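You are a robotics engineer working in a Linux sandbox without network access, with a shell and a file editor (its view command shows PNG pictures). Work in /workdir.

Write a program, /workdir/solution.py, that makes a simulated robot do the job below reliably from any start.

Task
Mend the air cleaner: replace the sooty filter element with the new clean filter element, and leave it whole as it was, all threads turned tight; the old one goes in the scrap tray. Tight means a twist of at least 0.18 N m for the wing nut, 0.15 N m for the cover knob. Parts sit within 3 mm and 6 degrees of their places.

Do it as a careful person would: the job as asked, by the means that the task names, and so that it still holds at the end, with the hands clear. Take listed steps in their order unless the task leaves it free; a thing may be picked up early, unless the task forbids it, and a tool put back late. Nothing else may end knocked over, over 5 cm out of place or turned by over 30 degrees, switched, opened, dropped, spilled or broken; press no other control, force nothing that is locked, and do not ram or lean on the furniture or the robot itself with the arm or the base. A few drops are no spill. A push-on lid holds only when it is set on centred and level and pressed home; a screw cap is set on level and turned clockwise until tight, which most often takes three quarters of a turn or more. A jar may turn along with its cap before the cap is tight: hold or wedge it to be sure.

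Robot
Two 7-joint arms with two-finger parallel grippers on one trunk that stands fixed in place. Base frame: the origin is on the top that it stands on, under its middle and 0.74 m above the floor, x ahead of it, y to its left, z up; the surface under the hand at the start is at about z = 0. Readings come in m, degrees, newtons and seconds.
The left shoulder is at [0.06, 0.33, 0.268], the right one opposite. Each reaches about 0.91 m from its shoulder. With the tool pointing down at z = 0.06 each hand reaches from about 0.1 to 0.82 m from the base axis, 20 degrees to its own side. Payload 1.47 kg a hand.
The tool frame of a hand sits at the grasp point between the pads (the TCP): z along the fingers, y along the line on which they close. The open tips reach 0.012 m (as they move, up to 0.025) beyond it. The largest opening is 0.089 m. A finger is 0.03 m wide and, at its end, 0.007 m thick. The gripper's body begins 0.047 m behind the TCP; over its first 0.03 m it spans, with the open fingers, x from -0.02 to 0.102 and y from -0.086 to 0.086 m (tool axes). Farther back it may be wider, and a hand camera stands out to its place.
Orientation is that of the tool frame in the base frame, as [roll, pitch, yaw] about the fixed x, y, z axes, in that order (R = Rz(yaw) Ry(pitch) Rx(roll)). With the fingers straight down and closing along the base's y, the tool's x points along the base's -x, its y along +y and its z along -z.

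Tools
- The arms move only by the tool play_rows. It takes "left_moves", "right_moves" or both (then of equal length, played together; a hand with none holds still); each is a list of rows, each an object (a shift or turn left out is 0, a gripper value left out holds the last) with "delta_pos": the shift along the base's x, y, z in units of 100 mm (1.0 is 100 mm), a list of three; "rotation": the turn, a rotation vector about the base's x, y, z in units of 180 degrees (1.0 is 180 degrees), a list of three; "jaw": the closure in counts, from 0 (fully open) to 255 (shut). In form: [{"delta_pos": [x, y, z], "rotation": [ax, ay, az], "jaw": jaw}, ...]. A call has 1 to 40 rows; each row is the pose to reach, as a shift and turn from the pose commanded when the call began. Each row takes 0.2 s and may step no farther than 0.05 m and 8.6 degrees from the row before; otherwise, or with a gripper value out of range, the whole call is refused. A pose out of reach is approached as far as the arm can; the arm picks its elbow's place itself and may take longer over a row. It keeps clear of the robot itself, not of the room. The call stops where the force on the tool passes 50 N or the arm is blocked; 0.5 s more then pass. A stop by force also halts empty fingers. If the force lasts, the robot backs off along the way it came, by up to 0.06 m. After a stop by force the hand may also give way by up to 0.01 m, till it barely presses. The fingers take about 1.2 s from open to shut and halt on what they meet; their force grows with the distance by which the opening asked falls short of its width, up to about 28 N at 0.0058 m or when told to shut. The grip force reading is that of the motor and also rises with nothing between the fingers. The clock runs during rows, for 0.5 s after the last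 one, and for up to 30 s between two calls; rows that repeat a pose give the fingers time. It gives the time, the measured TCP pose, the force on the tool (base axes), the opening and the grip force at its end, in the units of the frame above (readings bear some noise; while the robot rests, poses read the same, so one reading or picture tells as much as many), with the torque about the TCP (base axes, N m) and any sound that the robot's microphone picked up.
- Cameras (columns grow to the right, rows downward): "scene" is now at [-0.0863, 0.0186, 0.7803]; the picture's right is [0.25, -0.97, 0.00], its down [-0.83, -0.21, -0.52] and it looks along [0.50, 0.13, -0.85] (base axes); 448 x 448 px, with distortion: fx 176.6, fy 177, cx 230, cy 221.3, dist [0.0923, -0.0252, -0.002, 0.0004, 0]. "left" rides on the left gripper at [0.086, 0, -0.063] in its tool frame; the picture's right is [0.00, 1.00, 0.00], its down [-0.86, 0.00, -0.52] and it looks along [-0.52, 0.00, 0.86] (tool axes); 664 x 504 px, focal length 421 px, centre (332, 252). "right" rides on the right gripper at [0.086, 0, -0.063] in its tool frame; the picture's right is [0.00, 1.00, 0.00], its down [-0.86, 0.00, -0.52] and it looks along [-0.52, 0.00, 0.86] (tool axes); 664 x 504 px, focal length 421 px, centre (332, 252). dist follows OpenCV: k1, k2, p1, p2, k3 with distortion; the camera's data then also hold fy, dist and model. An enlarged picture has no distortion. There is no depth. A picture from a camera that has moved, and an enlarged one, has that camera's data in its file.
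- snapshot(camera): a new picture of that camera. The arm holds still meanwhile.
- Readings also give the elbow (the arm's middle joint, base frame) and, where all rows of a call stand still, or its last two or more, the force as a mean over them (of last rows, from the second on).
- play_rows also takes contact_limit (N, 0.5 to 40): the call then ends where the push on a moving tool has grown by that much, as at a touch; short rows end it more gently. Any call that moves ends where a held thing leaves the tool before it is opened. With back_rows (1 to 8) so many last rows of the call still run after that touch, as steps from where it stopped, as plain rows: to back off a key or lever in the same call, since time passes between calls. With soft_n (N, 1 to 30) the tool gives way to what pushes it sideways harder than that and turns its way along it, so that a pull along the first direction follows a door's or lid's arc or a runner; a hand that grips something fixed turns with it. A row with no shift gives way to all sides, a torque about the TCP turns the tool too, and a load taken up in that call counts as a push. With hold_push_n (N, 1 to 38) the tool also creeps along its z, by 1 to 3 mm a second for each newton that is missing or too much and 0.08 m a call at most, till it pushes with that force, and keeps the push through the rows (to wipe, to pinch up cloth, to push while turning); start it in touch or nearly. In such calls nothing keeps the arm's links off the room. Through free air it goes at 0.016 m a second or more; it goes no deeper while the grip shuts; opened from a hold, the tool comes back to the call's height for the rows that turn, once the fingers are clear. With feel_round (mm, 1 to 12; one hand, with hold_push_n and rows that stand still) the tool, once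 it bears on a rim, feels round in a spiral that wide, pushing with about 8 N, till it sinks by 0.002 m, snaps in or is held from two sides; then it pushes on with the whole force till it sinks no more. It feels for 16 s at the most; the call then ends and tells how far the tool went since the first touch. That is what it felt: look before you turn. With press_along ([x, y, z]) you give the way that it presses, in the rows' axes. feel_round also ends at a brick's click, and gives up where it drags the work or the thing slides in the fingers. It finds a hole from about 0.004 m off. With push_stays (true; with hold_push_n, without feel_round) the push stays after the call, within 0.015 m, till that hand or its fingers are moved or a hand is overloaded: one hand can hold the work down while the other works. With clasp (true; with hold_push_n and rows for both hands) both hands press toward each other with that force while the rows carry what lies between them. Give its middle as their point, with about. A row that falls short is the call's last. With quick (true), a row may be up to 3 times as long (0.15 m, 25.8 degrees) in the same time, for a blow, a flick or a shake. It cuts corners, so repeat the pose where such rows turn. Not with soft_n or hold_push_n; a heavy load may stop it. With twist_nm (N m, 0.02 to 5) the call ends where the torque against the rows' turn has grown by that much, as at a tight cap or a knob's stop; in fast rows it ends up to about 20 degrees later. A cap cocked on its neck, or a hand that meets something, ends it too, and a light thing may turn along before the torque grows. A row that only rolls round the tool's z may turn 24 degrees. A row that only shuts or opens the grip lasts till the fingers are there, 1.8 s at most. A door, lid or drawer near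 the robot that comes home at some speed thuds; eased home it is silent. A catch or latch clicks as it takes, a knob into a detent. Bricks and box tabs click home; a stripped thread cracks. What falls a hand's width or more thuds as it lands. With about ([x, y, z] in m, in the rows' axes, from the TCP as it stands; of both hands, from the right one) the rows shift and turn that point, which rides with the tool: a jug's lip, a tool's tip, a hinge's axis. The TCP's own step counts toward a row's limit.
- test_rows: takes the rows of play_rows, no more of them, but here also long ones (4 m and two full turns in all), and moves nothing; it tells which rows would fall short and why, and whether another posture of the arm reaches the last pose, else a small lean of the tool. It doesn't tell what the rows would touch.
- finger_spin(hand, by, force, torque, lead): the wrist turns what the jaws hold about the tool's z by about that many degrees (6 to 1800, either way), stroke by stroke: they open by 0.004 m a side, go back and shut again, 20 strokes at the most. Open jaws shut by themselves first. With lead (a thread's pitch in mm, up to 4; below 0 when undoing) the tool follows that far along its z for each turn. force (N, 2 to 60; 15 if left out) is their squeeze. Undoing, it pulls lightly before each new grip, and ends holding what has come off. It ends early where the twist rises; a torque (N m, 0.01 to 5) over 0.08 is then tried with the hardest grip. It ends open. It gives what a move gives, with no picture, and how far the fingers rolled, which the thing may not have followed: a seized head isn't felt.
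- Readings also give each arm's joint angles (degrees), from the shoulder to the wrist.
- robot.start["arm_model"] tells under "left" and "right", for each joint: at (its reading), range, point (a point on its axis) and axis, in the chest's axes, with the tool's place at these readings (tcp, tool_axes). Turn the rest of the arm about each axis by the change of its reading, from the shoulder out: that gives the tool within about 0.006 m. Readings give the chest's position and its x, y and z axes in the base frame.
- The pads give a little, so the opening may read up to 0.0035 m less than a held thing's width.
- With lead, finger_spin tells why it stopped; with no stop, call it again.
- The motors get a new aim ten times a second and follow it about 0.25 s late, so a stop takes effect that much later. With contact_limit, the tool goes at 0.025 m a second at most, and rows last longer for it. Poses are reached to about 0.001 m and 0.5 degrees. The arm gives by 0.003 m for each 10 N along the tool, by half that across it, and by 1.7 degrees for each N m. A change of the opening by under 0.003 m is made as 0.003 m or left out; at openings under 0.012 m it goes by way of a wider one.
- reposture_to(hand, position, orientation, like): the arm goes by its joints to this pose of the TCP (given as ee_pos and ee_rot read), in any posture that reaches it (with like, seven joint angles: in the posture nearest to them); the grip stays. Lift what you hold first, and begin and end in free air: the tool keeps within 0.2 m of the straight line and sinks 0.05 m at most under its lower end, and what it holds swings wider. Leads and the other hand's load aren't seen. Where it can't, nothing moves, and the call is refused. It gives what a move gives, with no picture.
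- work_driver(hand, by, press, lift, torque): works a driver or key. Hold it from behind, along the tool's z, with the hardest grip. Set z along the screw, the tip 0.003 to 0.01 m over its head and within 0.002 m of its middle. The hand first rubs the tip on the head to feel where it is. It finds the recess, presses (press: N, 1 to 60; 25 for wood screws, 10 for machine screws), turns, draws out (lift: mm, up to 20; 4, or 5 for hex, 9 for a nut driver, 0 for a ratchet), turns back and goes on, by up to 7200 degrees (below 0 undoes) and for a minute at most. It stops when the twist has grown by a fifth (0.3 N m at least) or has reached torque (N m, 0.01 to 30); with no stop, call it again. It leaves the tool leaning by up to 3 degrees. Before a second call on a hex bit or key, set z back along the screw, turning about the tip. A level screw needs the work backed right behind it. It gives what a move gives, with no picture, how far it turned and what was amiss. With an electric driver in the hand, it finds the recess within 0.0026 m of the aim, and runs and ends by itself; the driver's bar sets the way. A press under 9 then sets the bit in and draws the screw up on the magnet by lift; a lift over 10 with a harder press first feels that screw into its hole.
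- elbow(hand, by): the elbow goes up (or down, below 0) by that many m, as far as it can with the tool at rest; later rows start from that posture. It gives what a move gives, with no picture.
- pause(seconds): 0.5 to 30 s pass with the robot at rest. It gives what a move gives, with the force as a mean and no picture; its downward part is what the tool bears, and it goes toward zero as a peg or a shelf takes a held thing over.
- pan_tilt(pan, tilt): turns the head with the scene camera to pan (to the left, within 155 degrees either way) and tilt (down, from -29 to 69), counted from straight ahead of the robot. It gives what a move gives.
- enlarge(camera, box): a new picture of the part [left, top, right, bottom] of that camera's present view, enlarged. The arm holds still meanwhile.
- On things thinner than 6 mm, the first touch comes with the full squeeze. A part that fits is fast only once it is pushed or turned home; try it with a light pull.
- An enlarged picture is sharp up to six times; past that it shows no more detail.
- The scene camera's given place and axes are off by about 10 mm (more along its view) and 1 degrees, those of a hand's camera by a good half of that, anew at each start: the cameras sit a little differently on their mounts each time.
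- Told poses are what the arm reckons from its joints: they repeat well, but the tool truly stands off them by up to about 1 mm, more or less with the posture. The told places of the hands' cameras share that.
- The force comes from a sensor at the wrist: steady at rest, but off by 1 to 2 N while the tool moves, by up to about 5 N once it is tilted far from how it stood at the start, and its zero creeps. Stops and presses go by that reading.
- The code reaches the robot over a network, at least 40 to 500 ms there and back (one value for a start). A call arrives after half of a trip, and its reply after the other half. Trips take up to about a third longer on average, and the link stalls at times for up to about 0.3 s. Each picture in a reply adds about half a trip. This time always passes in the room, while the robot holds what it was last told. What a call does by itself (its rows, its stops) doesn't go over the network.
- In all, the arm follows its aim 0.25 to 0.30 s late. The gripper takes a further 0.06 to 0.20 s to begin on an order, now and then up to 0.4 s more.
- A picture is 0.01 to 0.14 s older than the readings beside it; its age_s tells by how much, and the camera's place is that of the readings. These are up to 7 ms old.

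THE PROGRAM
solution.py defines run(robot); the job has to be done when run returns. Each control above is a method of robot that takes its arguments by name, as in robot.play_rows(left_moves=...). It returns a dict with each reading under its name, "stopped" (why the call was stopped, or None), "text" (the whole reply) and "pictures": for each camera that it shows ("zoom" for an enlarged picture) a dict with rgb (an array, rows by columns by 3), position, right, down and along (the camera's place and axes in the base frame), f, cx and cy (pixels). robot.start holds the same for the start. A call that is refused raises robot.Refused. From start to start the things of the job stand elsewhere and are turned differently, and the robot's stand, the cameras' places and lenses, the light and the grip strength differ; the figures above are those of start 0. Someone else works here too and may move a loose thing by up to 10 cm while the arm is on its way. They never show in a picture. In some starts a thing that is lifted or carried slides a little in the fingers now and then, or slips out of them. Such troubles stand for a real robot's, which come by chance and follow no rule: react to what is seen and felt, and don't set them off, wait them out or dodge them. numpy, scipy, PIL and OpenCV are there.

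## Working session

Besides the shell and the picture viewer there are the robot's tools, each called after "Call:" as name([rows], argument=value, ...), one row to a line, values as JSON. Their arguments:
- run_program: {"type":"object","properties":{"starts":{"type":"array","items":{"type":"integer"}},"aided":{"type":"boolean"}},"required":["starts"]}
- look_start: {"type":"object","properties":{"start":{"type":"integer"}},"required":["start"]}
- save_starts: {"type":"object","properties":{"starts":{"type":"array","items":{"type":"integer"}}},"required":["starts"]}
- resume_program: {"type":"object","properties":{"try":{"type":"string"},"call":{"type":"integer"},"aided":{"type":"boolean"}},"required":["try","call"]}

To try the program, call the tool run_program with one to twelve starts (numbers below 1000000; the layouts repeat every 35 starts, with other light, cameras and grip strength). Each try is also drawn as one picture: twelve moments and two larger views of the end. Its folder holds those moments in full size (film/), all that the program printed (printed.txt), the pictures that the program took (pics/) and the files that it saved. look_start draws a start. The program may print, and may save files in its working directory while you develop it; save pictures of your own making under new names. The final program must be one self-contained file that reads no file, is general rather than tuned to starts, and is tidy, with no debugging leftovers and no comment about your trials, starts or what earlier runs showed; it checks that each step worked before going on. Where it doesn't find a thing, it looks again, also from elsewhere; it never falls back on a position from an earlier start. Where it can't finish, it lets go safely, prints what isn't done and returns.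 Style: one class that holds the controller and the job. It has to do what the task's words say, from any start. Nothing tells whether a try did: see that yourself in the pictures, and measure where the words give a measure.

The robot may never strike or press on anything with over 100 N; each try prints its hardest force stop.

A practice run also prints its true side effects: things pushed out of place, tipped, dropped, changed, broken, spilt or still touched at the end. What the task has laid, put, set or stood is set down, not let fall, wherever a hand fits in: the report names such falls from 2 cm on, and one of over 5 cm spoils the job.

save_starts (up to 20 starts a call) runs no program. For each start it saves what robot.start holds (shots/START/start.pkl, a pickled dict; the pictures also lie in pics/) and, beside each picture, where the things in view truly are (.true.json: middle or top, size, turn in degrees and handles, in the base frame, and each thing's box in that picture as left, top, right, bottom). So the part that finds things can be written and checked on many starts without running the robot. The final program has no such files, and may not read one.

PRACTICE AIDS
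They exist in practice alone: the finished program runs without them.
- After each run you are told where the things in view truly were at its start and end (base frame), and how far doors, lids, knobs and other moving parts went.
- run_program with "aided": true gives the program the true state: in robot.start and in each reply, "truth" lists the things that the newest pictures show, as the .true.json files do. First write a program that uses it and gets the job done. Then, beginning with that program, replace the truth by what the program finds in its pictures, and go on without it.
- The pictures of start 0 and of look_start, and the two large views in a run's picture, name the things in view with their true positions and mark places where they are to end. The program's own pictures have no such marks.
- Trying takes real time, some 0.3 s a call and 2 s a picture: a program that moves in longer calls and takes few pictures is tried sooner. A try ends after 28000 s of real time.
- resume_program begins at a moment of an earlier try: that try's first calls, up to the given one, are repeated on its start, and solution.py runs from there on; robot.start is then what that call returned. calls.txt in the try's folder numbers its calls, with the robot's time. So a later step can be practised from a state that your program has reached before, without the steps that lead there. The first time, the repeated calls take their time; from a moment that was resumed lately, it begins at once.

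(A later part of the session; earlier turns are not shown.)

```bash
cd /workdir; cat src/20_motion.py
```

```text
    # ------------------------------------------------------------------ geometry

    @staticmethod
    def wrap(angle, period=360.0):
        return (angle + period / 2) % period - period / 2

    @staticmethod
    def frame(x=0.0, y=0.0, z=0.0, yaw=0.0, pitch=0.0, roll=0.0):
        pose = np.eye(4)
        pose[:3, :3] = Rotation.from_euler("xyz", [roll, pitch, yaw], degrees=True).as_matrix()
        pose[:3, 3] = x, y, z
        return pose

    @staticmethod
    def numbers_of(pose):
        """The x, y, z, yaw, pitch and roll of a pose."""
        return np.append(pose[:3, 3], Rotation.from_matrix(pose[:3, :3]).as_euler("ZYX", degrees=True))

    @staticmethod
    def apply(pose, points):
        return np.asarray(points) @ pose[:3, :3].T + pose[:3, 3]

    @staticmethod
    def yaw_of(pose):
        return float(np.degrees(np.arctan2(pose[1, 0], pose[0, 0])))

    def tool_frame(self, station):
        return self.frame(*station) @ FLIP

    def station_at(self, tool):
        return self.numbers_of(tool @ FLIP)

    @staticmethod
    def plumb(x, y, z, yaw):
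        """The station of a hand that points straight down."""
        return np.array([x, y, z, yaw, 0, 0])

    @staticmethod
    def tilt_of(pose):
        return float(np.degrees(np.arccos(np.clip(pose[2, 2], -1, 1))))

    @staticmethod
    def tip_reach(width):
        """How far the finger tips reach beyond the grasp point at this opening."""
        return float(np.interp(width, [0.015, 0.03, 0.045, 0.06, 0.075, OPEN],
                               [0.0255, 0.0251, 0.0239, 0.0213, 0.0173, 0.0124]))

    # ------------------------------------------------------------------ model of the arms

    def build_arm(self, hand):
        model, start = self.robot.start["arm_model"][hand], self.robot.start
        chest = np.eye(4)
        chest[:3, :3], chest[:3, 3] = np.transpose(start["chest axes"]), start["chest position"]
        axes = np.array(model["axis"]) @ chest[:3, :3].T
        axes /= np.linalg.norm(axes, axis=1)[:, None]
        cross = np.cross(np.eye(3), axes[:, None])
        arm = self.arms[hand] = {
            "at": np.radians(model["at"]), "range": np.radians(model["range"]), "axes": axes,
            "points": self.apply(chest, model["point"]), "cross": cross, "cross2": cross @ cross,
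            "tcp": self.apply(chest, model["tcp"]),
            "tool": chest[:3, :3] @ np.transpose(model["tool_axes"])}
        arm["range"][[3, 5], 0] = np.radians([38, 0])
        turns, shifts = self.links(hand, np.radians([[0, 0, 0, 180, 0, 0, 0]]))
        balls = [(link, turns[0, link].T @ (arm["points"][1] + centre * [1, -SIDE[hand], 1]
                                            - shifts[0, link]), radius)
                 for link, first, last, radius, count in ARM_BALLS
                 for centre in np.linspace(first, last, count)]
        arm["link"], arm["centres"], arm["radii"] = (np.array(column) for column in zip(*balls))

    def links(self, hand, postures):
        """Turn and shift of every link, for a batch of postures."""
        arm = self.arms[hand]
        angles = (postures - arm["at"])[:, :, None, None]
        own = np.eye(3) + np.sin(angles) * arm["cross"] + (1 - np.cos(angles)) * arm["cross2"]
        steps = arm["points"][:, :, None] - own @ arm["points"][:, :, None]
        turns, shifts = np.empty((len(postures), 8, 3, 3)), np.zeros((len(postures), 8, 3))
        turns[:, 0] = np.eye(3)
        for joint in range(7):
            shifts[:, joint + 1] = shifts[:, joint] + (turns[:, joint] @ steps[:, joint])[..., 0]
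            turns[:, joint + 1] = turns[:, joint] @ own[:, joint]
        return turns, shifts

    def step_towards(self, hand, postures, stations):
        """The smallest joint motion towards each station, which is the one that the arm takes."""
        arm = self.arms[hand]
        turns, shifts = self.links(hand, postures)
        tcp = turns[:, 7] @ arm["tcp"] + shifts[:, 7]
        axes = (turns[:, :7] @ arm["axes"][:, :, None])[..., 0]
        points = (turns[:, :7] @ arm["points"][:, :, None])[..., 0] + shifts[:, :7]
        jacobian = np.concatenate([np.cross(axes, tcp[:, None] - points), axes], axis=2)
        wanted = Rotation.from_euler("ZYX", stations[:, 3:], degrees=True).as_matrix() * [1, -1, -1]
        twist = Rotation.from_matrix(wanted @ (turns[:, 7] @ arm["tool"]).transpose(0, 2, 1))
        error = np.concatenate([stations[:, :3] - tcp, twist.as_rotvec()], axis=1)
        gram = jacobian.transpose(0, 2, 1) @ jacobian + 1e-5 * np.eye(6)
        step = (jacobian @ np.linalg.solve(gram, error[:, :, None]))[..., 0]
        step /= np.maximum(1, np.abs(step).max(axis=1) / 0.7)[:, None]
        return postures + step, np.linalg.norm(error[:, :3], axis=1)

    def postures_at(self, hand, stations, count):
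        """Random postures at each station, and the station that each is for."""
        index = np.repeat(np.arange(len(stations)), count)
        goals = stations[index]
        spread = np.radians([0, 40, 75, 25, 30, 25, 120])
        postures = WORKING[0] + spread * self.random.normal(size=(len(goals), 7))
        away = goals[:, :2] - self.arms[hand]["points"][1, :2]
        postures[:, 0] = np.arctan2(away[:, 1], away[:, 0]) * self.arms[hand]["axes"][0, 2]
        postures[:, 0] -= postures[:, 2]
        for _ in range(14):
            postures, error = self.step_towards(hand, postures, goals)
        postures = self.wrap(postures - WORKING[0], 2 * np.pi) + WORKING[0]
        low, high = self.arms[hand]["range"].T
        good = (error < 5e-4) & np.all((postures > low) & (postures < high), axis=1)
        good &= np.abs(postures[:, 4]) < 1.8
        return postures[good], index[good]

    def hand_balls(self, width, load=None):
        """The hand at this opening, with what it holds, as balls in the tool frame."""
        reach, balls = self.tip_reach(width), list(HAND_BALLS)
        for side in (1, -1):
            balls += [(0, side * (0.044 + width / 3), -0.062, 0.017),
                      (0, side * (width / 2 + 0.007), reach - 0.042, 0.016),
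                      (0.009, side * (width / 2 + 0.003), reach - 0.007, 0.007),
                      (-0.009, side * (width / 2 + 0.003), reach - 0.007, 0.007)]
        if load:
            name, pose = load
            length, breadth, height = PARTS[name]["size"]
            radius = min(breadth, height + 0.01) / 2
            spread = [np.linspace(radius - half, half - radius, 3 if half > 1.5 * radius else 1)
                      for half in (length / 2, breadth / 2)]
            balls += [(*self.apply(pose, (x, y, min(radius, height / 2))), 0.9 * radius)
                      for x, y in itertools.product(*spread)]
        return np.array(balls)

    def balls(self, hand, postures, tool_balls):
        arm = self.arms[hand]
        turns, shifts = self.links(hand, postures)
        link = np.concatenate([arm["link"], np.full(len(tool_balls), 7)])
        local = np.concatenate([arm["centres"], tool_balls[:, :3] @ arm["tool"].T + arm["tcp"]])
        centres = np.concatenate([local[link == k] @ turns[:, k].transpose(0, 2, 1)
                                  + shifts[:, k, None] for k in range(8)], axis=1)
        return centres, np.concatenate([arm["radii"], tool_balls[:, 3]]), link

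    def balls_now(self, hand, posture=None):
        posture = self.posture(hand) if posture is None else posture
        centres, radii, link = self.balls(hand, posture[None], self.hand_balls(self.width(hand)))
        return centres[0], radii, link

    # ------------------------------------------------------------------ clearance

    def room(self, ignore=(), held=()):
        """The mast and all known things as rounded boxes: pose, half sizes, rounding."""
        boxes = [(self.frame(*centre, pitch=lean), half, rounding)
                 for centre, half, rounding, lean in MAST]
        mounted = self.mounted() if "cleaner" in set(self.things) - set(ignore) else []
        for name, pose in (*self.things.items(), *mounted, *held):
            if name not in ignore:
                boxes += [(pose @ self.frame(*centre, roll=lean), half, rounding)
                          for centre, half, rounding, lean in self.boxes_of(name)]
        return boxes

    @staticmethod
    def boxes_of(name):
        if "boxes" in PARTS[name]:
            return PARTS[name]["boxes"]
        length, breadth, height = PARTS[name]["size"]
        return [((0, 0, height / 2), (length / 2, breadth / 2, height / 2), 0.0, 0)]

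    @staticmethod
    def box_distance(points, box):
        pose, half, rounding = box
        local = (points - pose[:3, 3].astype(points.dtype)) @ pose[:3, :3].astype(points.dtype)
        outside = np.maximum(np.abs(local) - np.asarray(half, points.dtype), 0)
        return np.sqrt(np.einsum("...i,...i->...", outside, outside)) - rounding

    @staticmethod
    def ball_gaps(centres, radii, others, other_radii):
        squares = (np.einsum("...i,...i->...", centres, centres)[..., None]
                   + np.einsum("...i,...i->...", others, others)[..., None, :]
                   - 2 * centres @ np.swapaxes(others, -1, -2))
        gaps = np.sqrt(np.maximum(squares, 0)) - (radii[:, None] + other_radii).astype(np.float32)
        return gaps.reshape(len(centres), -1).min(axis=1)

    def clearance(self, hand, postures, tool_balls, ignore=(), other_posture=None):
        """The least gap to the room and the robot in each posture; joint limits count as gaps."""
        centres, radii, link = self.balls(hand, postures, tool_balls)
        centres = centres.astype(np.float32)
        low, high = self.arms[hand]["range"].T
        gaps = np.minimum(postures - low, high - postures) * [0.1, 0.1, 0.1, 0.2, 0.1, 0.1, 0.1]
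        gap = gaps.min(axis=1) - 0.002
        moving, far, near = link >= 2, link >= 5, link <= 3
        flat = np.ascontiguousarray(centres[:, moving])
        for box in self.room(ignore):
            gap = np.minimum(gap, (self.box_distance(flat, box) - radii[moving]).min(axis=1))
        body = np.arange(len(link)) < len(self.arms[hand]["link"]) + len(HAND_BALLS)
        lowest = centres[..., 2] - radii - np.interp(link, [4, 5, 7], [0.08, 0.05, 0.01])
        gap = np.minimum(gap, lowest[:, moving & body].min(axis=1))
        gap = np.minimum(gap, self.ball_gaps(centres[:, far], radii[far],
                                             centres[:, near], radii[near]))
        others, other_radii, _ = self.balls_now(self.other(hand), other_posture)
        return np.minimum(gap, self.ball_gaps(flat, radii[moving], others.astype(np.float32),
                                              other_radii))

    @staticmethod
    def judge(gaps, leaving):
        """The least gap and the cost of each track. An arm may leave a place that is too narrow."""
        if leaving:
            fading = np.maximum(0, 1 - np.arange(len(gaps)) / 6)[:, None]
            gaps = gaps + fading * np.maximum(0, 3 * SCANT - gaps[0])
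        crowding = np.maximum(0, 1 - gaps / AMPLE) ** 2
        return gaps.min(axis=0), 10 * (crowding.mean(axis=0) + crowding.max(axis=0))

    def rehearse(self, hand, postures, paths, tool_balls, ignore=(), other_posture=None,
                 leaving=False):
        """Follow a batch of paths in thought: the last postures, least gaps and costs."""
        track, jerk = [postures], [np.zeros(len(postures))]
        for begin, end in zip(paths.transpose(1, 0, 2), paths.transpose(1, 0, 2)[1:]):
            count = int(np.ceil(np.abs((end - begin) / [0.035, 0.035, 0.04, 20, 9, 9]).max() - 1e-6))
            for share in np.arange(1, count + 1) / max(count, 1):
                for _ in range(2):
                    postures, error = self.step_towards(hand, postures,
                                                        begin + share * (end - begin))
                swing = np.abs(postures - track[-1])[:, :6].max(axis=1)
                jerk.append(np.maximum(swing / 0.55, error / 0.015))
                track.append(postures)
        gaps = self.clearance(hand, np.concatenate(track), tool_balls, ignore, other_posture)
        gaps = np.minimum(gaps.reshape(len(track), -1), 0.05 * (1 - np.array(jerk)))
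        gaps, costs = self.judge(gaps, leaving)
        return postures, gaps, costs + self.exposure(hand, paths)

    def exposure(self, hand, paths):
        """The price of carrying a load on these paths where, if it slipped, it would be lost."""
        if not self.loads[hand]:
            return 0.0
        risks = self.at(self.brink, np.linspace(paths[:, :-1], paths[:, 1:], 8)).mean(axis=0)
        return 15 * np.sum(risks * (0.04 + np.linalg.norm(np.diff(paths[..., :3], axis=1), axis=2)), axis=1)

    # ------------------------------------------------------------------ commands

    def call(self, control, **arguments):
        reply = getattr(self.robot, control)(**arguments)
        if "time" in reply:
            self.state.update(reply)
        if "left the tool" in (reply.get("stopped") or ""):
            self.check_load()
        return reply

    @staticmethod
    def other(hand):
        return "left" if hand == "right" else "right"

    def posture(self, hand):
        return np.radians(self.state[hand + "_joint angles"])

    def width(self, hand):
        return self.state[hand + "_width"]

    def force(self, hand):
        return np.array(self.state[hand + "_wrist_force"])

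    def tool(self, hand):
        roll, pitch, yaw = self.state[hand + "_ee_rot"]
        return self.frame(*self.state[hand + "_ee_pos"], yaw, pitch, roll)

    def station(self, hand):
        """The station that the hand was last sent to."""
        return self.station_at(self.aim[hand])

    def rows(self, hand, steps):
        """A row for each step, which is a station or an opening of the jaws, and the last pose."""
        origin = pose = self.aim[hand]
        rows, last = [], np.zeros(3)
        for step in steps:
            pose = pose if np.isscalar(step) else self.tool_frame(step)
            turn = Rotation.from_matrix(pose[:3, :3] @ origin[:3, :3].T).as_rotvec() / np.pi
            if np.linalg.norm(turn - last) > 1:
                turn *= 1 - 2 / np.linalg.norm(turn)
            last = turn
            rows.append({"delta_pos": (10 * (pose[:3, 3] - origin[:3, 3])).round(6).tolist(),
                         "rotation": turn.round(6).tolist()})
            if np.isscalar(step):
                rows[-1]["jaw"] = int(np.clip(round(255 * (1 - step / OPEN)), 0, 255))
        return {hand + "_moves": rows}, pose

    def play(self, hand, steps, **options):
        """Go through some steps; tell whether all of them were reached."""
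        for first in range(0, len(steps), 40):
            rows, pose = self.rows(hand, steps[first:first + 40])
            reply = self.call("play_rows", **rows, **options)
            if reply["stopped"] or "out of reach" in reply["text"]:
                self.aim[hand] = self.tool(hand)
                return False
            self.aim[hand] = pose
        return True

    def first_fault(self, hand, path):
        """The first leg of a path that the robot says it can't follow, or None."""
        legs = [self.line(begin, end, 0.3, 45) for begin, end in zip(path, path[1:])]
        rows, _ = self.rows(hand, [step for leg in legs for step in leg][:40])
        try:
            fault = re.search(r"fall short: row (\d+)", self.call("test_rows", **rows)["text"])
        except self.robot.Refused:
            return None
        return fault and int(np.searchsorted(np.cumsum([len(leg) for leg in legs]), int(fault[1])))

    @staticmethod
    def line(begin, end, step=0.04, turn=8.0):
        span = np.subtract(end, begin)
        angle = np.hypot(abs(span[3]) + abs(span[5]), span[4])
        count = int(np.ceil(max(np.linalg.norm(span[:3]) / step, angle / turn, 1)))
        return [begin + span * k / count for k in range(1, count + 1)]

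    def move(self, hand, station, step=0.04, **options):
        """Go straight to a station, turning the short way round."""
        here, goal = self.station(hand), np.array(station, float)
        goal[3] = here[3] + self.wrap(goal[3] - here[3])
        return self.play(hand, self.line(here, goal, step), **options)

    def move_to_height(self, hand, z, **options):
        goal = self.station(hand)
        goal[2] = z
        return self.move(hand, goal, **options)

    def set_jaws(self, hand, width):
        self.play(hand, [width])
        return self.width(hand)

    def reposture(self, hand, station, posture):
        x, y, z, yaw, lean, roll = map(float, station)
        try:
            reply = self.call("reposture_to", hand=hand, position=[x, y, z],
                              orientation=[self.wrap(roll + 180), lean, self.wrap(yaw)],
                              like=np.degrees(posture).tolist())
        except self.robot.Refused:
            return False
        self.aim[hand] = self.tool(hand) if reply["stopped"] else self.tool_frame(station)
        return not reply["stopped"]

    # ------------------------------------------------------------------ planning

    def best_postures(self, hand, options, tool_balls, ignore=(), height=0.0, prices=0.0,
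                      liking=WORKING, other_posture=None):
        """Postures from which the options can be done, best first: option, posture and cost."""
        tops = options[:, 0].copy()
        tops[:, 2] = np.maximum(tops[:, 2], height)
        postures, index = self.postures_at(hand, tops, max(24, 240 // len(options)))
        if not len(index):
            return []
        paths = np.concatenate([tops[:, None], options], axis=1)[index]
        _, gaps, costs = self.rehearse(hand, postures, paths, tool_balls, ignore, other_posture)
        costs += np.abs(postures - liking[0]) @ liking[1] + (np.zeros(len(options)) + prices)[index]
        return [(index[k], postures[k], costs[k]) for k in np.argsort(costs) if gaps[k] > SCANT]

    def best_route(self, hand, options, prices, tool_balls, ignore, detours):
        """The best way by rows to one of the options: cost, gap, option and path, whose fifth
        station is the option's first. Each is tried straight, and then come random detours."""
        here = self.station(hand)
        tries = np.arange(4 * len(options) + detours)
        index, goals = tries % len(options), options[tries % len(options)]
        turns = self.wrap(goals[:, 0, 3] - here[3])
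        turns -= np.copysign(360, turns) * (tries // len(options) % 2) * (np.abs(turns) > 60)
        goals[..., 3] += (here[3] + turns - goals[:, 0, 3])[:, None]
        paths = np.linspace(here, goals[:, 0], 3, axis=1)[:, [0, 0, 1, 2, 2]]
        paths[:, 1:4, 2] = paths[..., 2].max(axis=1, keepdims=True)
        paths[:, 1:4, 2] += 0.06 * (tries // len(options) // 2 % 2)[:, None]
        scale = self.random.uniform(size=(detours, 1, 1)) * [0.12, 0.12, 0.08, 50, 0, 0]
        paths[len(paths) - detours:, 1:4] += scale * self.random.normal(size=(detours, 3, 6))
        paths[:, 1:4, 2] = np.maximum(paths[:, 1:4, 2], paths[:, [0, 4], 2].min(axis=1)[:, None])
        postures = np.tile(self.posture(hand), (len(paths), 1))
        postures, gaps, costs = self.rehearse(hand, postures, paths, tool_balls, leaving=True)
        _, end_gaps, end_costs = self.rehearse(hand, postures, goals, tool_balls, ignore)
        legs = np.diff(paths, axis=1)
        costs += np.maximum(np.linalg.norm(legs[..., :3], axis=2) / 0.2,
                            np.abs(legs[..., 3]) / 40).sum(axis=1) / 2
        costs += end_costs + prices[index] + 0.5 * np.abs(postures[:, [2, 4]]).sum(axis=1)
        gaps = np.minimum(gaps, end_gaps)
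        best = np.argmin(costs + 1e3 * (gaps < SCANT))
        return costs[best], gaps[best], index[best], np.vstack([paths[best], goals[best, 1:]])

    def follow(self, hand, path):
        """Go along a route, coming to rest only at its first and last corner."""
        for legs in (path[:2], path[1:4], path[3:5]):
            steps = [step for begin, end in zip(legs, legs[1:]) for step in self.line(begin, end)]
            if np.ptp(legs, axis=0).max() > 1e-3 and not self.play(hand, steps):
                return False
        return True

    def go_by_rows(self, hand, options, tool_balls):
        _, gap, _, path = self.best_route(hand, options, np.zeros(len(options)), tool_balls, (), 100)
        return gap > SCANT and self.follow(hand, path)

    def change_posture(self, hand, choices, options, tool_balls, height):
        """Go by the joints, above everything on the table, to one of the chosen postures."""
        here = self.station(hand)
        if here[2] < height - 0.01:
            tops = np.array([[self.plumb(here[0] + x, here[1] + y, height, here[3])]
                             for x, y in itertools.product((0, 0.09, -0.09), repeat=2)])
            if not self.go_by_rows(hand, tops, tool_balls):
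                return False
        choices = choices[:80]
        start, goals = self.posture(hand), np.array([posture for _, posture, _ in choices])
        sweeps = np.linspace(start, goals, 25)
        gaps = self.clearance(hand, sweeps.reshape(-1, 7), tool_balls).reshape(sweeps.shape[:2])
        gaps, costs = self.judge(gaps, True)
        costs += [cost for _, _, cost in choices] + 0.5 * np.abs(goals - start).sum(axis=1)
        costs += 3 * (np.abs(goals[:, 1]) < 0.14)
        turns, shifts = self.links(hand, sweeps[::3].reshape(-1, 7))
        arcs = (turns[:, 7] @ self.arms[hand]["tcp"] + shifts[:, 7]).reshape(-1, len(goals), 3)
        costs += self.exposure(hand, arcs.transpose(1, 0, 2))
        for k in [k for k in np.argsort(costs) if gaps[k] > SCANT][:4]:
            goal = options[choices[k][0], 0].copy()
            goal[2] = max(goal[2], height)
            if self.reposture(hand, goal, goals[k]):
                return True
        return False

    def approach(self, hand, options, width=None, ignore=(), prices=0.0):
        """Take the hand to the first station of one of the options, each a short path that it has
        to be able to follow from there. Returns the option's number, or None."""
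        options = np.array(options, float)
        prices, load = np.zeros(len(options)) + prices, self.loads[hand]
        tool_balls = self.hand_balls(self.width(hand) if width is None else width, load)
        height = SAFE_Z + (max(0.0, load[1][2, 3] - 0.025) if load else 0.0)
        changes, blocked = 0, False
        for _ in range(7):
            for detours in (0, 300):
                cost, gap, k, path = self.best_route(hand, options, prices, tool_balls, ignore, detours)
                enough = 0.6 * AMPLE if np.ptp(path[:5, :3], axis=0).max() > 0.01 else 2 * SCANT
                poor = blocked or gap < enough or prices[k] > prices.min() + 6
                poor = poor or not detours and np.any(self.exposure(hand, path[None, :5]) > 4)
                if not poor:
                    break
            if changes < 3 and (gap < SCANT or blocked or poor and not changes):
                choices = self.best_postures(hand, options, tool_balls, ignore, height, prices)
                if choices and (gap < SCANT or choices[0][2] + 7 * (not blocked) < cost):
                    changes, blocked = changes + 1, False
                    if not self.change_posture(hand, choices, options, tool_balls, height):
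                        self.swing_to(hand, self.mirrored(hand, STANDBY))
                    continue
            if gap < SCANT:
                return None
            fault = self.first_fault(hand, path) if gap < AMPLE else None
            if fault is None and self.follow(hand, path):
                return k
            blocked = True
            prices[k] += 8 if fault is not None and fault > 3 else 2
        return None

    def swing_to(self, hand, stations, liking=WORKING):
        """Take a hand to one of some high stations, in a roomy posture."""
        options = np.array(stations, float)[:, None]
        tool_balls = self.hand_balls(self.width(hand), self.loads[hand])
        choices = self.best_postures(hand, options, tool_balls, liking=liking)
        if choices and self.change_posture(hand, choices, options, tool_balls, SAFE_Z):
            return True
        if not self.go_by_rows(hand, options, tool_balls):
            return False
        if choices:
            self.change_posture(hand, choices, options, tool_balls, SAFE_Z)
        return True
```

```bash
cd /workdir; cat src/30_vision.py src/35_edges.py
```

```text
    # ------------------------------------------------------------------ pictures

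    def look(self, hand):
        """Let the arm settle and take a picture with the hand's camera."""
        self.call("pause", seconds=0.5)
        self.aim[hand] = self.tool(hand)
        return self.view_of(hand, self.call("snapshot", camera=hand)["pictures"][hand])

    def view_of(self, hand, picture):
        """A hand's picture with what is needed to interpret it."""
        told, tool, width = np.eye(4), self.tool(hand), self.width(hand)
        told[:3] = np.transpose([picture[key] for key in ("right", "down", "along", "position")])
        lens = self.lenses.setdefault(hand, self.apply(np.linalg.inv(tool), told[:3, 3]))
        told[:3, 3] = self.apply(tool, lens)
        focal = picture["f"], picture.get("fy", picture["f"])
        view = {"hand": hand, "told": told, "tool": tool, "focal": np.array(focal, float),
                "middle": np.array([picture["cx"], picture["cy"]]) - 0.5,
                "dist": picture.get("dist"),
                "rgb": cv2.GaussianBlur(picture["rgb"].astype(np.float32), (0, 0), 0.8),
                "balls": [], "fingers": [], "held": []}
        for arm in SIDE:
            centres, radii, link = self.balls_now(arm)
            shown = link < (7 if arm == hand else 8)
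            view["balls"] += list(zip(centres[shown], radii[shown]))
        reach = self.tip_reach(width)
        for side in (1, -1):
            view["fingers"] += [
                (tool @ self.frame(0, side * (width / 2 + 0.005), reach - 0.03), (0.0155, 0.005, 0.03)),
                (tool @ self.frame(0, side * (width / 2 + 0.022), reach - 0.062), (0.012, 0.02, 0.03))]
        if self.loads[hand]:
            view["held"].append((self.loads[hand][0], tool @ self.loads[hand][1]))
        height, breadth = view["rgb"].shape[:2]
        pixels = np.stack(np.meshgrid(np.arange(1.5, breadth, 4), np.arange(1.5, height, 4)), -1)
        flat = (pixels - view["middle"]) / view["focal"]
        if view["dist"] is not None:
            flat = cv2.undistortPoints(flat.reshape(-1, 1, 2), np.eye(3),
                                       np.array(view["dist"], float)).reshape(flat.shape)
        rays = np.concatenate([flat, np.ones_like(flat[..., :1])], axis=-1)
        view["rays"] = rays / np.linalg.norm(rays, axis=-1, keepdims=True)
        view["colours"] = self.colour_maps(view)
        return view

    def eye(self, view):
        return view["told"] @ self.mounts.get(view["hand"], np.eye(4))

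    def project(self, view, points, eye=None):
        eye = self.eye(view) if eye is None else eye
        local = (points - eye[:3, 3]) @ eye[:3, :3]
        flat = np.clip(local[..., :2] / np.maximum(local[..., 2:], 1e-3), -2.5, 2.5)
        if view["dist"] is not None:
            k1, k2, p1, p2, k3 = view["dist"]
            x, y = flat[..., 0], flat[..., 1]
            square = x * x + y * y
            bent = np.minimum(square, (view["rays"][0, 0, 2] ** -2 - 1) * 1.1)
            gain = 1 + bent * (k1 + bent * (k2 + bent * k3))
            flat = np.stack([x * gain + 2 * p1 * x * y + p2 * (square + 2 * x * x),
                             y * gain + 2 * p2 * x * y + p1 * (square + 2 * y * y)], axis=-1)
        return (flat * view["focal"] + view["middle"]).astype(np.float32)

    def free_range(self, view, ignore=()):
        """How far each ray of a view runs before the robot or a known thing stops it."""
        eye = self.eye(view)
        slack = 0.001 if view["hand"] in self.mounts else 0.008
        rays = view["rays"] @ eye[:3, :3].T
        depth = np.full(rays.shape[:2], 9.0)
        for centre, radius in view["balls"]:
            along = rays @ (centre - eye[:3, 3])
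            miss = np.sum((centre - eye[:3, 3]) ** 2) - along ** 2
            hit = (miss < (radius + slack) ** 2) & (along > 0)
            depth[hit] = np.minimum(depth[hit], along[hit] - radius)
        boxes = [(pose, np.add(half, rounding))
                 for pose, half, rounding in self.room(ignore, view["held"])]
        for pose, half in boxes + view["fingers"]:
            origin = (eye[:3, 3] - pose[:3, 3]) @ pose[:3, :3]
            slopes = 1 / (rays @ pose[:3, :3] + 1e-12)
            span = np.add(half, slack) * np.abs(slopes)
            enter, leave = (-origin * slopes - span).max(-1), (-origin * slopes + span).min(-1)
            hit = (enter < leave) & (leave > 0)
            depth[hit] = np.minimum(depth[hit], enter[hit])
        return depth.astype(np.float32)

    def in_sight(self, view, depth, points, pixels):
        column, row = np.moveaxis(pixels // 4, -1, 0).astype(int)
        inside = (row >= 1) & (row < len(depth) - 1) & (column >= 1) & (column < len(depth[0]) - 1)
        distance = np.linalg.norm(points - self.eye(view)[:3, 3], axis=-1)
        return inside & (depth[row * inside, column * inside] > distance - 0.004)

    @staticmethod
    def ramp(values, zero, one):
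        return np.clip((values - zero) / (one - zero), 0, 1)

    def colour_maps(self, view):
        """How much each pixel looks like each material, judged against the table's wood."""
        logs = np.log(view["rgb"] + 10)
        eye = self.eye(view)
        rays = view["rays"] @ eye[:3, :3].T
        ground = eye[:3, 3] + rays * eye[2, 3] / np.maximum(-rays[..., 2:], 1e-3)
        sample = logs[1::4, 1::4][:rays.shape[0], :rays.shape[1]]
        warm, cool = sample[..., 0] - sample[..., 1], sample[..., 2] - sample[..., 1]
        wooden = (np.abs(warm - 0.18) < 0.16) & (np.abs(cool + 0.42) < 0.16)
        wooden &= (sample[..., 1] > 4.2) & (np.abs(ground[..., 1]) < 0.6)
        wooden &= np.abs(ground[..., 0] - 0.2) < 0.35
        if wooden.sum() > 300:
            self.wood[view["hand"]] = np.median(sample[wooden], axis=0)
        logs -= self.wood.get(view["hand"], np.log([200, 165, 112])).astype(np.float32)
        light, warm, cool = logs.mean(axis=2), logs[..., 0] - logs[..., 1], logs[..., 2] - logs[..., 1]
        ramp, bluish = self.ramp, cool - 0.2 * np.maximum(light, -0.6)
        red, green = ramp(warm, 0.3, 0.45), ramp(-warm - 0.5 * cool, 0.08, 0.16) * ramp(warm, -0.15, -0.22)
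        wood = ramp(np.abs(bluish), 0.15, 0.09) * ramp(np.abs(warm), 0.14, 0.08) * ramp(light, -0.8, -0.6)
        yellow = ramp(bluish, -0.25, -0.45) * (1 - red) * (1 - green)
        dark = np.maximum(ramp(light, -0.55, -0.8) * (1 - red) * (1 - green), yellow)
        pale = ramp(bluish - warm, 0.22, 0.34) * ramp(light, -1.0, -0.7) * (1 - green)
        printed = cv2.morphologyEx(pale, cv2.MORPH_CLOSE, np.ones((41, 41), np.uint8))
        return {"wood": wood, "around": wood, "red": red, "green": green, "base": green,
                "steel": (1 - wood) * (1 - red) * (1 - green), "dark": dark, "yellow": yellow, "pale": pale, "paper": printed * (1 - wood)}

    # ------------------------------------------------------------------ finding things by colour

    @staticmethod
    def oval(half_length, half_breadth, squareness, count):
        """Evenly spaced points on a rounded rectangle."""
        angles = np.linspace(0, 2 * np.pi, 721)
        points = np.stack([np.cos(angles), np.sin(angles)], axis=1)
        points /= np.sum(np.abs(points) ** squareness, axis=1, keepdims=True) ** (1 / squareness)
        points *= half_length, half_breadth
        run = np.append(0, np.cumsum(np.linalg.norm(np.diff(points, axis=0), axis=1)))
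        marks = (np.arange(count) + 0.5) * run[-1] / count
        return np.stack([np.interp(marks, run, column) for column in points.T], axis=1)

    def layer(self, views, depths, colour, xs, ys, z, hopeful=False):
        """A level slice through the scene: how far the views agree on a colour at each point."""
        points = np.stack([*np.meshgrid(xs, ys), np.full((len(ys), len(xs)), z)], axis=-1)
        total, count, best = (np.zeros(points.shape[:2], np.float32) for _ in range(3))
        for view, depth in zip(views, depths):
            pixels = self.project(view, points)
            seen = self.in_sight(view, depth, points, pixels)
            value = cv2.remap(view["colours"][colour], pixels, None, cv2.INTER_LINEAR) * seen
            total, count, best = total + value, count + seen, np.maximum(best, value)
        if hopeful:
            return np.where(count > 0, best, np.float32(0.45))
        return (total + 0.1) / (count + 0.25)

    def search(self, name, views, area=WORK_AREA, facing=None, odds=None):
        """The pose in an area at which a standing thing matches the colours best, and its score.
        It may have to face a place, and a map of the table may weight the score."""
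        cell = float(np.clip(PARTS[name]["size"][0] / 22, 0.003, 0.008))
        pad = int((PARTS[name]["size"][0] * 0.62 + 0.04) / cell)
        xs, ys = (np.arange(area[k] - pad * cell, area[k + 2] + pad * cell, cell) for k in (0, 1))
        depths = [self.free_range(view, (name,)) for view in views]
        rings = []
        for colour, height, length, breadth, squareness, *shift in PARTS[name]["colours"]:
            hopeful = colour in ("around", "base")
            rings.append((colour == "around", self.oval(length, breadth, squareness, 24) + (0, sum(shift)),
                          self.layer(views, depths, colour, xs, ys, height, hopeful)))
        rows, columns = len(ys) - 2 * pad, len(xs) - 2 * pad
        places = np.stack(np.meshgrid(xs[pad:-pad], ys[pad:-pad]), axis=-1)
        squares = ((places - WORK_AREA[:2]) / CELL).astype(np.float32)
        weights = 1 if odds is None else cv2.remap(odds, squares, None, cv2.INTER_LINEAR)
        best = (0.0, np.eye(4))
        for yaw in np.arange(0, PARTS[name]["period"], 4 if facing is not None else 6):
            turn, sums, counts = self.frame(yaw=yaw)[:2, :2], np.zeros((2, rows, columns), np.float32), [0, 0]
            for outside, ring, layer in rings:
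                for column, row in np.round(ring @ turn.T / cell).astype(int) + pad:
                    sums[int(outside)] += layer[row:row + rows, column:column + columns]
                counts[int(outside)] += len(ring)
            scores = weights * (sums[0] / counts[0]) ** 2 * (0.4 + 0.6 * sums[1] / counts[1])
            if facing is not None:
                away = places - facing[:2, 3]
                distance = np.linalg.norm(away, axis=-1)
                scores *= (away @ turn[:, 1] > 0.6 * distance + 0.02) & (distance < 0.42)
            row, column = np.unravel_index(scores.argmax(), scores.shape)
            if scores[row, column] > best[0]:
                best = float(scores[row, column]), self.frame(*places[row, column], 0, yaw)
        return best[1], best[0]

    # ------------------------------------------------------------------ measuring by edges

    def shape(self, name):
        """A part's edges as pairs of close points, its solids as stacks of slices, and points all
        over its surface."""
        if name not in self.shapes:
            edges, solids, cloud = [], [], []
            for solid in PARTS[name]["solids"]:
                pose, rings = self.frame(*solid.get("at", ())), np.array(solid["rings"])
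                hole = solid.get("hole")
                outlines = [*rings, (rings[-1, 0], *hole)] if hole else rings
                for z, length, breadth, squareness in () if "ragged" in solid else outlines:
                    count = int(np.clip(12 * round((length + breadth) * 120), 24, 96))
                    ring = self.oval(length, breadth, squareness, 8 * count)
                    ring *= 1 + solid.get("lobes", 0) * np.cos(6 * np.arctan2(ring[:, 1:], ring[:, :1]))
                    ring = self.apply(pose, np.insert(ring, 2, z, axis=1))
                    edges.append(ring.reshape(count, 8, 3)[:, 3:5])
                levels = np.linspace(rings[0, 0], rings[-1, 0], 1 + int(np.ceil(np.ptp(rings[:, 0]) / 0.004)))
                slices = [np.interp(levels, rings[:, 0], column) for column in rings.T]
                solids.append((pose, *slices, hole))
                ends = [np.linspace(ring, (ring[0], *(hole or (0.002, 0.002, 2))), 4)[1:]
                        for ring in rings[[0, -1]]]
                cloud += [self.apply(pose, np.insert(self.oval(*oval, 40), 2, z, axis=1))
                          for z, *oval in (*zip(*slices), *np.concatenate(ends))]
            self.shapes[name] = np.concatenate(edges), solids, np.concatenate(cloud)
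        return self.shapes[name]

    def hidden(self, points, origin, scene):
        """Which points the parts of a scene hide from an eye at the origin."""
        hidden = np.zeros(len(points), bool)
        for name, pose in scene:
            for own, levels, length, breadth, squareness, hole in self.shape(name)[1]:
                back = np.linalg.inv(pose @ own)
                local = self.apply(back, points)
                ray = self.apply(back, origin) - local
                share = (levels - local[:, 2:]) / (ray[:, 2:] + 1e-12)
                lengths = np.linalg.norm(ray, axis=1, keepdims=True)
                if len(levels) > 1 and np.any(np.abs(ray[:, 2:]) < 0.4 * lengths):
                    share = np.geomspace(0.0006, 2 * length.max(), 28) / lengths
                    z = local[:, 2:] + share * ray[:, 2:]
                    length, breadth, squareness = (np.interp(z, levels, size, 1e-3, 1e-3)
                                                   for size in (length, breadth, squareness))
                x, y = (np.abs(local[:, k, None] + share * ray[:, k, None]) for k in (0, 1))
                inside = (share > 0.002) & (share < 1) & (x < length) & (y < breadth)
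                inside &= ((x / (length - 2e-4)) ** squareness
                           + (y / (breadth - 2e-4)) ** squareness < 1)
                if hole:
                    inside &= (x / (hole[0] + 2e-4)) ** hole[2] + (y / (hole[1] + 2e-4)) ** hole[2] > 1
                hidden |= inside.any(axis=1)
        return hidden

    def shown_edges(self, view, depth, group, pose, around, most=1000):
        """The edges of a group of parts that a view shows, in the group's frame, and their normals
        in the picture."""
        edges = np.concatenate([self.apply(own, self.shape(name)[0]) for name, own in group])
        edges = edges[::1 + len(edges) // (2 * most)]
        points = self.apply(pose, edges)
        pixels = self.project(view, points)
        shown = self.in_sight(view, depth, points[:, 0], pixels[:, 0])
        scene = [(name, pose @ own) for name, own in group] + list(around)
        shown[shown] = ~self.hidden(points[shown, 0], self.eye(view)[:3, 3], scene)
        along = pixels[shown, 1] - pixels[shown, 0]
        along /= np.linalg.norm(along, axis=1, keepdims=True) + 1e-9
        return edges[shown].mean(axis=1), along[:, ::-1] * [1, -1]

    @staticmethod
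    def slopes(view):
        """How the colour changes along x and along y, as a share of the brightness."""
        if "slopes" not in view:
            scale = 1 / (8 * (view["rgb"].mean(axis=2, keepdims=True) + 40))
            view["slopes"] = [cv2.Sobel(view["rgb"], -1, dx, 1 - dx) for dx in (1, 0)], 8 * scale[..., 0]
        return view["slopes"]

    def grain(self, view, blur):
        """The direction of the edges near each pixel, as a vector at the double angle."""
        if ("grain", blur) not in view:
            (across, down), scale = self.slopes(view)
            xx, yy, xy = (cv2.GaussianBlur((a * b).sum(axis=2) * scale ** 2, (0, 0), blur)
                          for a, b in ((across, across), (down, down), (across, down)))
            view["grain", blur] = np.stack([xx - yy, 2 * xy], -1) / (xx + yy + 0.06)[..., None]
        return view["grain", blur]

    def agreement(self, view, pixels, normals, blur):
        """How well the picture's edges run along the expected ones, summed over the last axis."""
        double = np.stack([normals[:, 0] ** 2 - normals[:, 1] ** 2, 2 * normals.prod(axis=1)], 1)
        found = cv2.remap(self.grain(view, blur), pixels, None, cv2.INTER_LINEAR)
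        return found.reshape(len(pixels), -1) @ double.ravel()

    def edge_offsets(self, view, pixels, normals, reach):
        """How far along each normal the nearest clear edge lies; NaN where there is none."""
        steps = np.arange(-reach - 0.5, reach + 1, 0.5)
        line = (pixels[:, None] + steps[:, None] * normals[:, None]).astype(np.float32)
        (across, down), scale = self.slopes(view)
        across, down, scale = (cv2.remap(image, line, None, cv2.INTER_CUBIC)
                               for image in (across, down, scale))
        cos, sin = normals[:, 0, None, None], normals[:, 1, None, None]
        slope = np.linalg.norm(across * cos + down * sin, axis=2)
        skew = np.linalg.norm(down * cos - across * sin, axis=2)
        before, middle, after = slope[:, :-2], slope[:, 1:-1], slope[:, 2:]
        strength = (slope * scale * (slope > 1.6 * skew))[:, 1:-1] * (middle >= before) * (middle > after)
        merit = np.sqrt(strength) * (strength > 0.15) * np.exp(-(steps[1:-1] / reach) ** 2)
        rows, best = np.arange(len(pixels)), merit.argmax(axis=1)
        before, middle, after = before[rows, best], middle[rows, best], after[rows, best]
        offsets = steps[1:-1][best] + 0.25 * (after - before) / (2 * middle - before - after + 1e-9)
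        return np.where(merit[rows, best] > 0, offsets, np.nan)

    def align(self, views, depths, group, pose, around, reach):
        """The best match on a grid of shifts along x, y and z and turns about z and y."""
        pixel = min(np.linalg.norm(self.eye(view)[:3, 3] - pose[:3, 3]) / view["focal"][0]
                    for view in views)
        turn = np.degrees(2 * pixel / PARTS[group[0][0]]["size"][0])
        reach, best = np.array(reach[:5], float), (-1.0, pose)
        for blur in (2.5, 1.2):
            steps = 1.3 * blur * np.array([pixel, pixel, 1.7 * pixel, 1.3 * turn, 2 * turn])
            counts = np.minimum(np.ceil(reach / steps), 16).astype(int)
            marks = [np.linspace(-far, far, 2 * count + 1) for far, count in zip(reach, counts)]
            shifts = np.array(list(itertools.product(*marks[:3]))) @ pose[:3, :3].T
            pose, best = best[1], (-1.0, best[1])
            for yaw, pitch in itertools.product(*marks[3:]):
                turned = pose @ self.frame(yaw=yaw, pitch=pitch)
                total, count = np.zeros(len(shifts)), 10
                for view, depth in zip(views, depths):
                    points, normals = self.shown_edges(view, depth, group, turned, around, 120)
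                    if len(points):
                        pixels = self.project(view, self.apply(turned, points) + shifts[:, None])
                        total += self.agreement(view, pixels, normals, blur)
                        count += len(points)
                if total.max() / count > best[0]:
                    best = total.max() / count, self.frame(*shifts[total.argmax()]) @ turned
            reach = reach / np.maximum(counts, 1)
        return best[1]

    def refine(self, views, depths, group, pose, around, spread, start):
        """Least squares on the edges: the pose, and the share of its edges that were found."""
        basis = np.diag(spread)[spread > 0]
        numbers = self.numbers_of(np.linalg.inv(pose) @ start)[spread > 0] / spread[spread > 0]
        for reach in (4, 3, 2, 2):
            poses = [pose @ self.frame(*(numbers + step) @ basis)
                     for step in (0, *0.02 * np.eye(len(basis)))]
            rows, offsets = [np.zeros((0, len(basis)))], [np.zeros(0)]
            for view, depth in zip(views, depths):
                points, normals = self.shown_edges(view, depth, group, poses[0], around)
                if len(points):
                    pixels = self.project(view, np.array([self.apply(p, points) for p in poses]))
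                    offsets.append(self.edge_offsets(view, pixels[0], normals, reach))
                    rows.append(np.sum((pixels[1:] - pixels[0]) * normals, axis=2).T / 0.02)
            rows, offsets = np.concatenate(rows), np.concatenate(offsets)
            found = np.isfinite(offsets)
            rows, offsets, step = rows[found], offsets[found], np.zeros(len(basis))
            for _ in range(4):
                errors = offsets - rows @ step
                weighted = rows.T * np.maximum(0, 1 - (errors / reach) ** 2) ** 2 / 4
                step = np.linalg.solve(weighted @ rows + np.eye(len(basis)),
                                       weighted @ offsets - numbers)
            numbers += step
        return pose @ self.frame(*numbers @ basis), np.sum(np.abs(errors) < 1) / (len(found) + 10)

    def measure(self, views, group, pose, reach, around=(), ignore=()):
        """Fit a rigid group of parts to the edges in some views. reach tells how far the given
        pose may be off along x, y and z and about z, y and x. Returns the pose and its merit."""
        ignore = [*ignore, *(name for name, _ in (*group, *around))]
        depths = [self.free_range(view, ignore) for view in views]
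        start = self.align(views, depths, group, pose, around, reach)
        return self.refine(views, depths, group, pose, around, np.array(reach) / 2, start)
```

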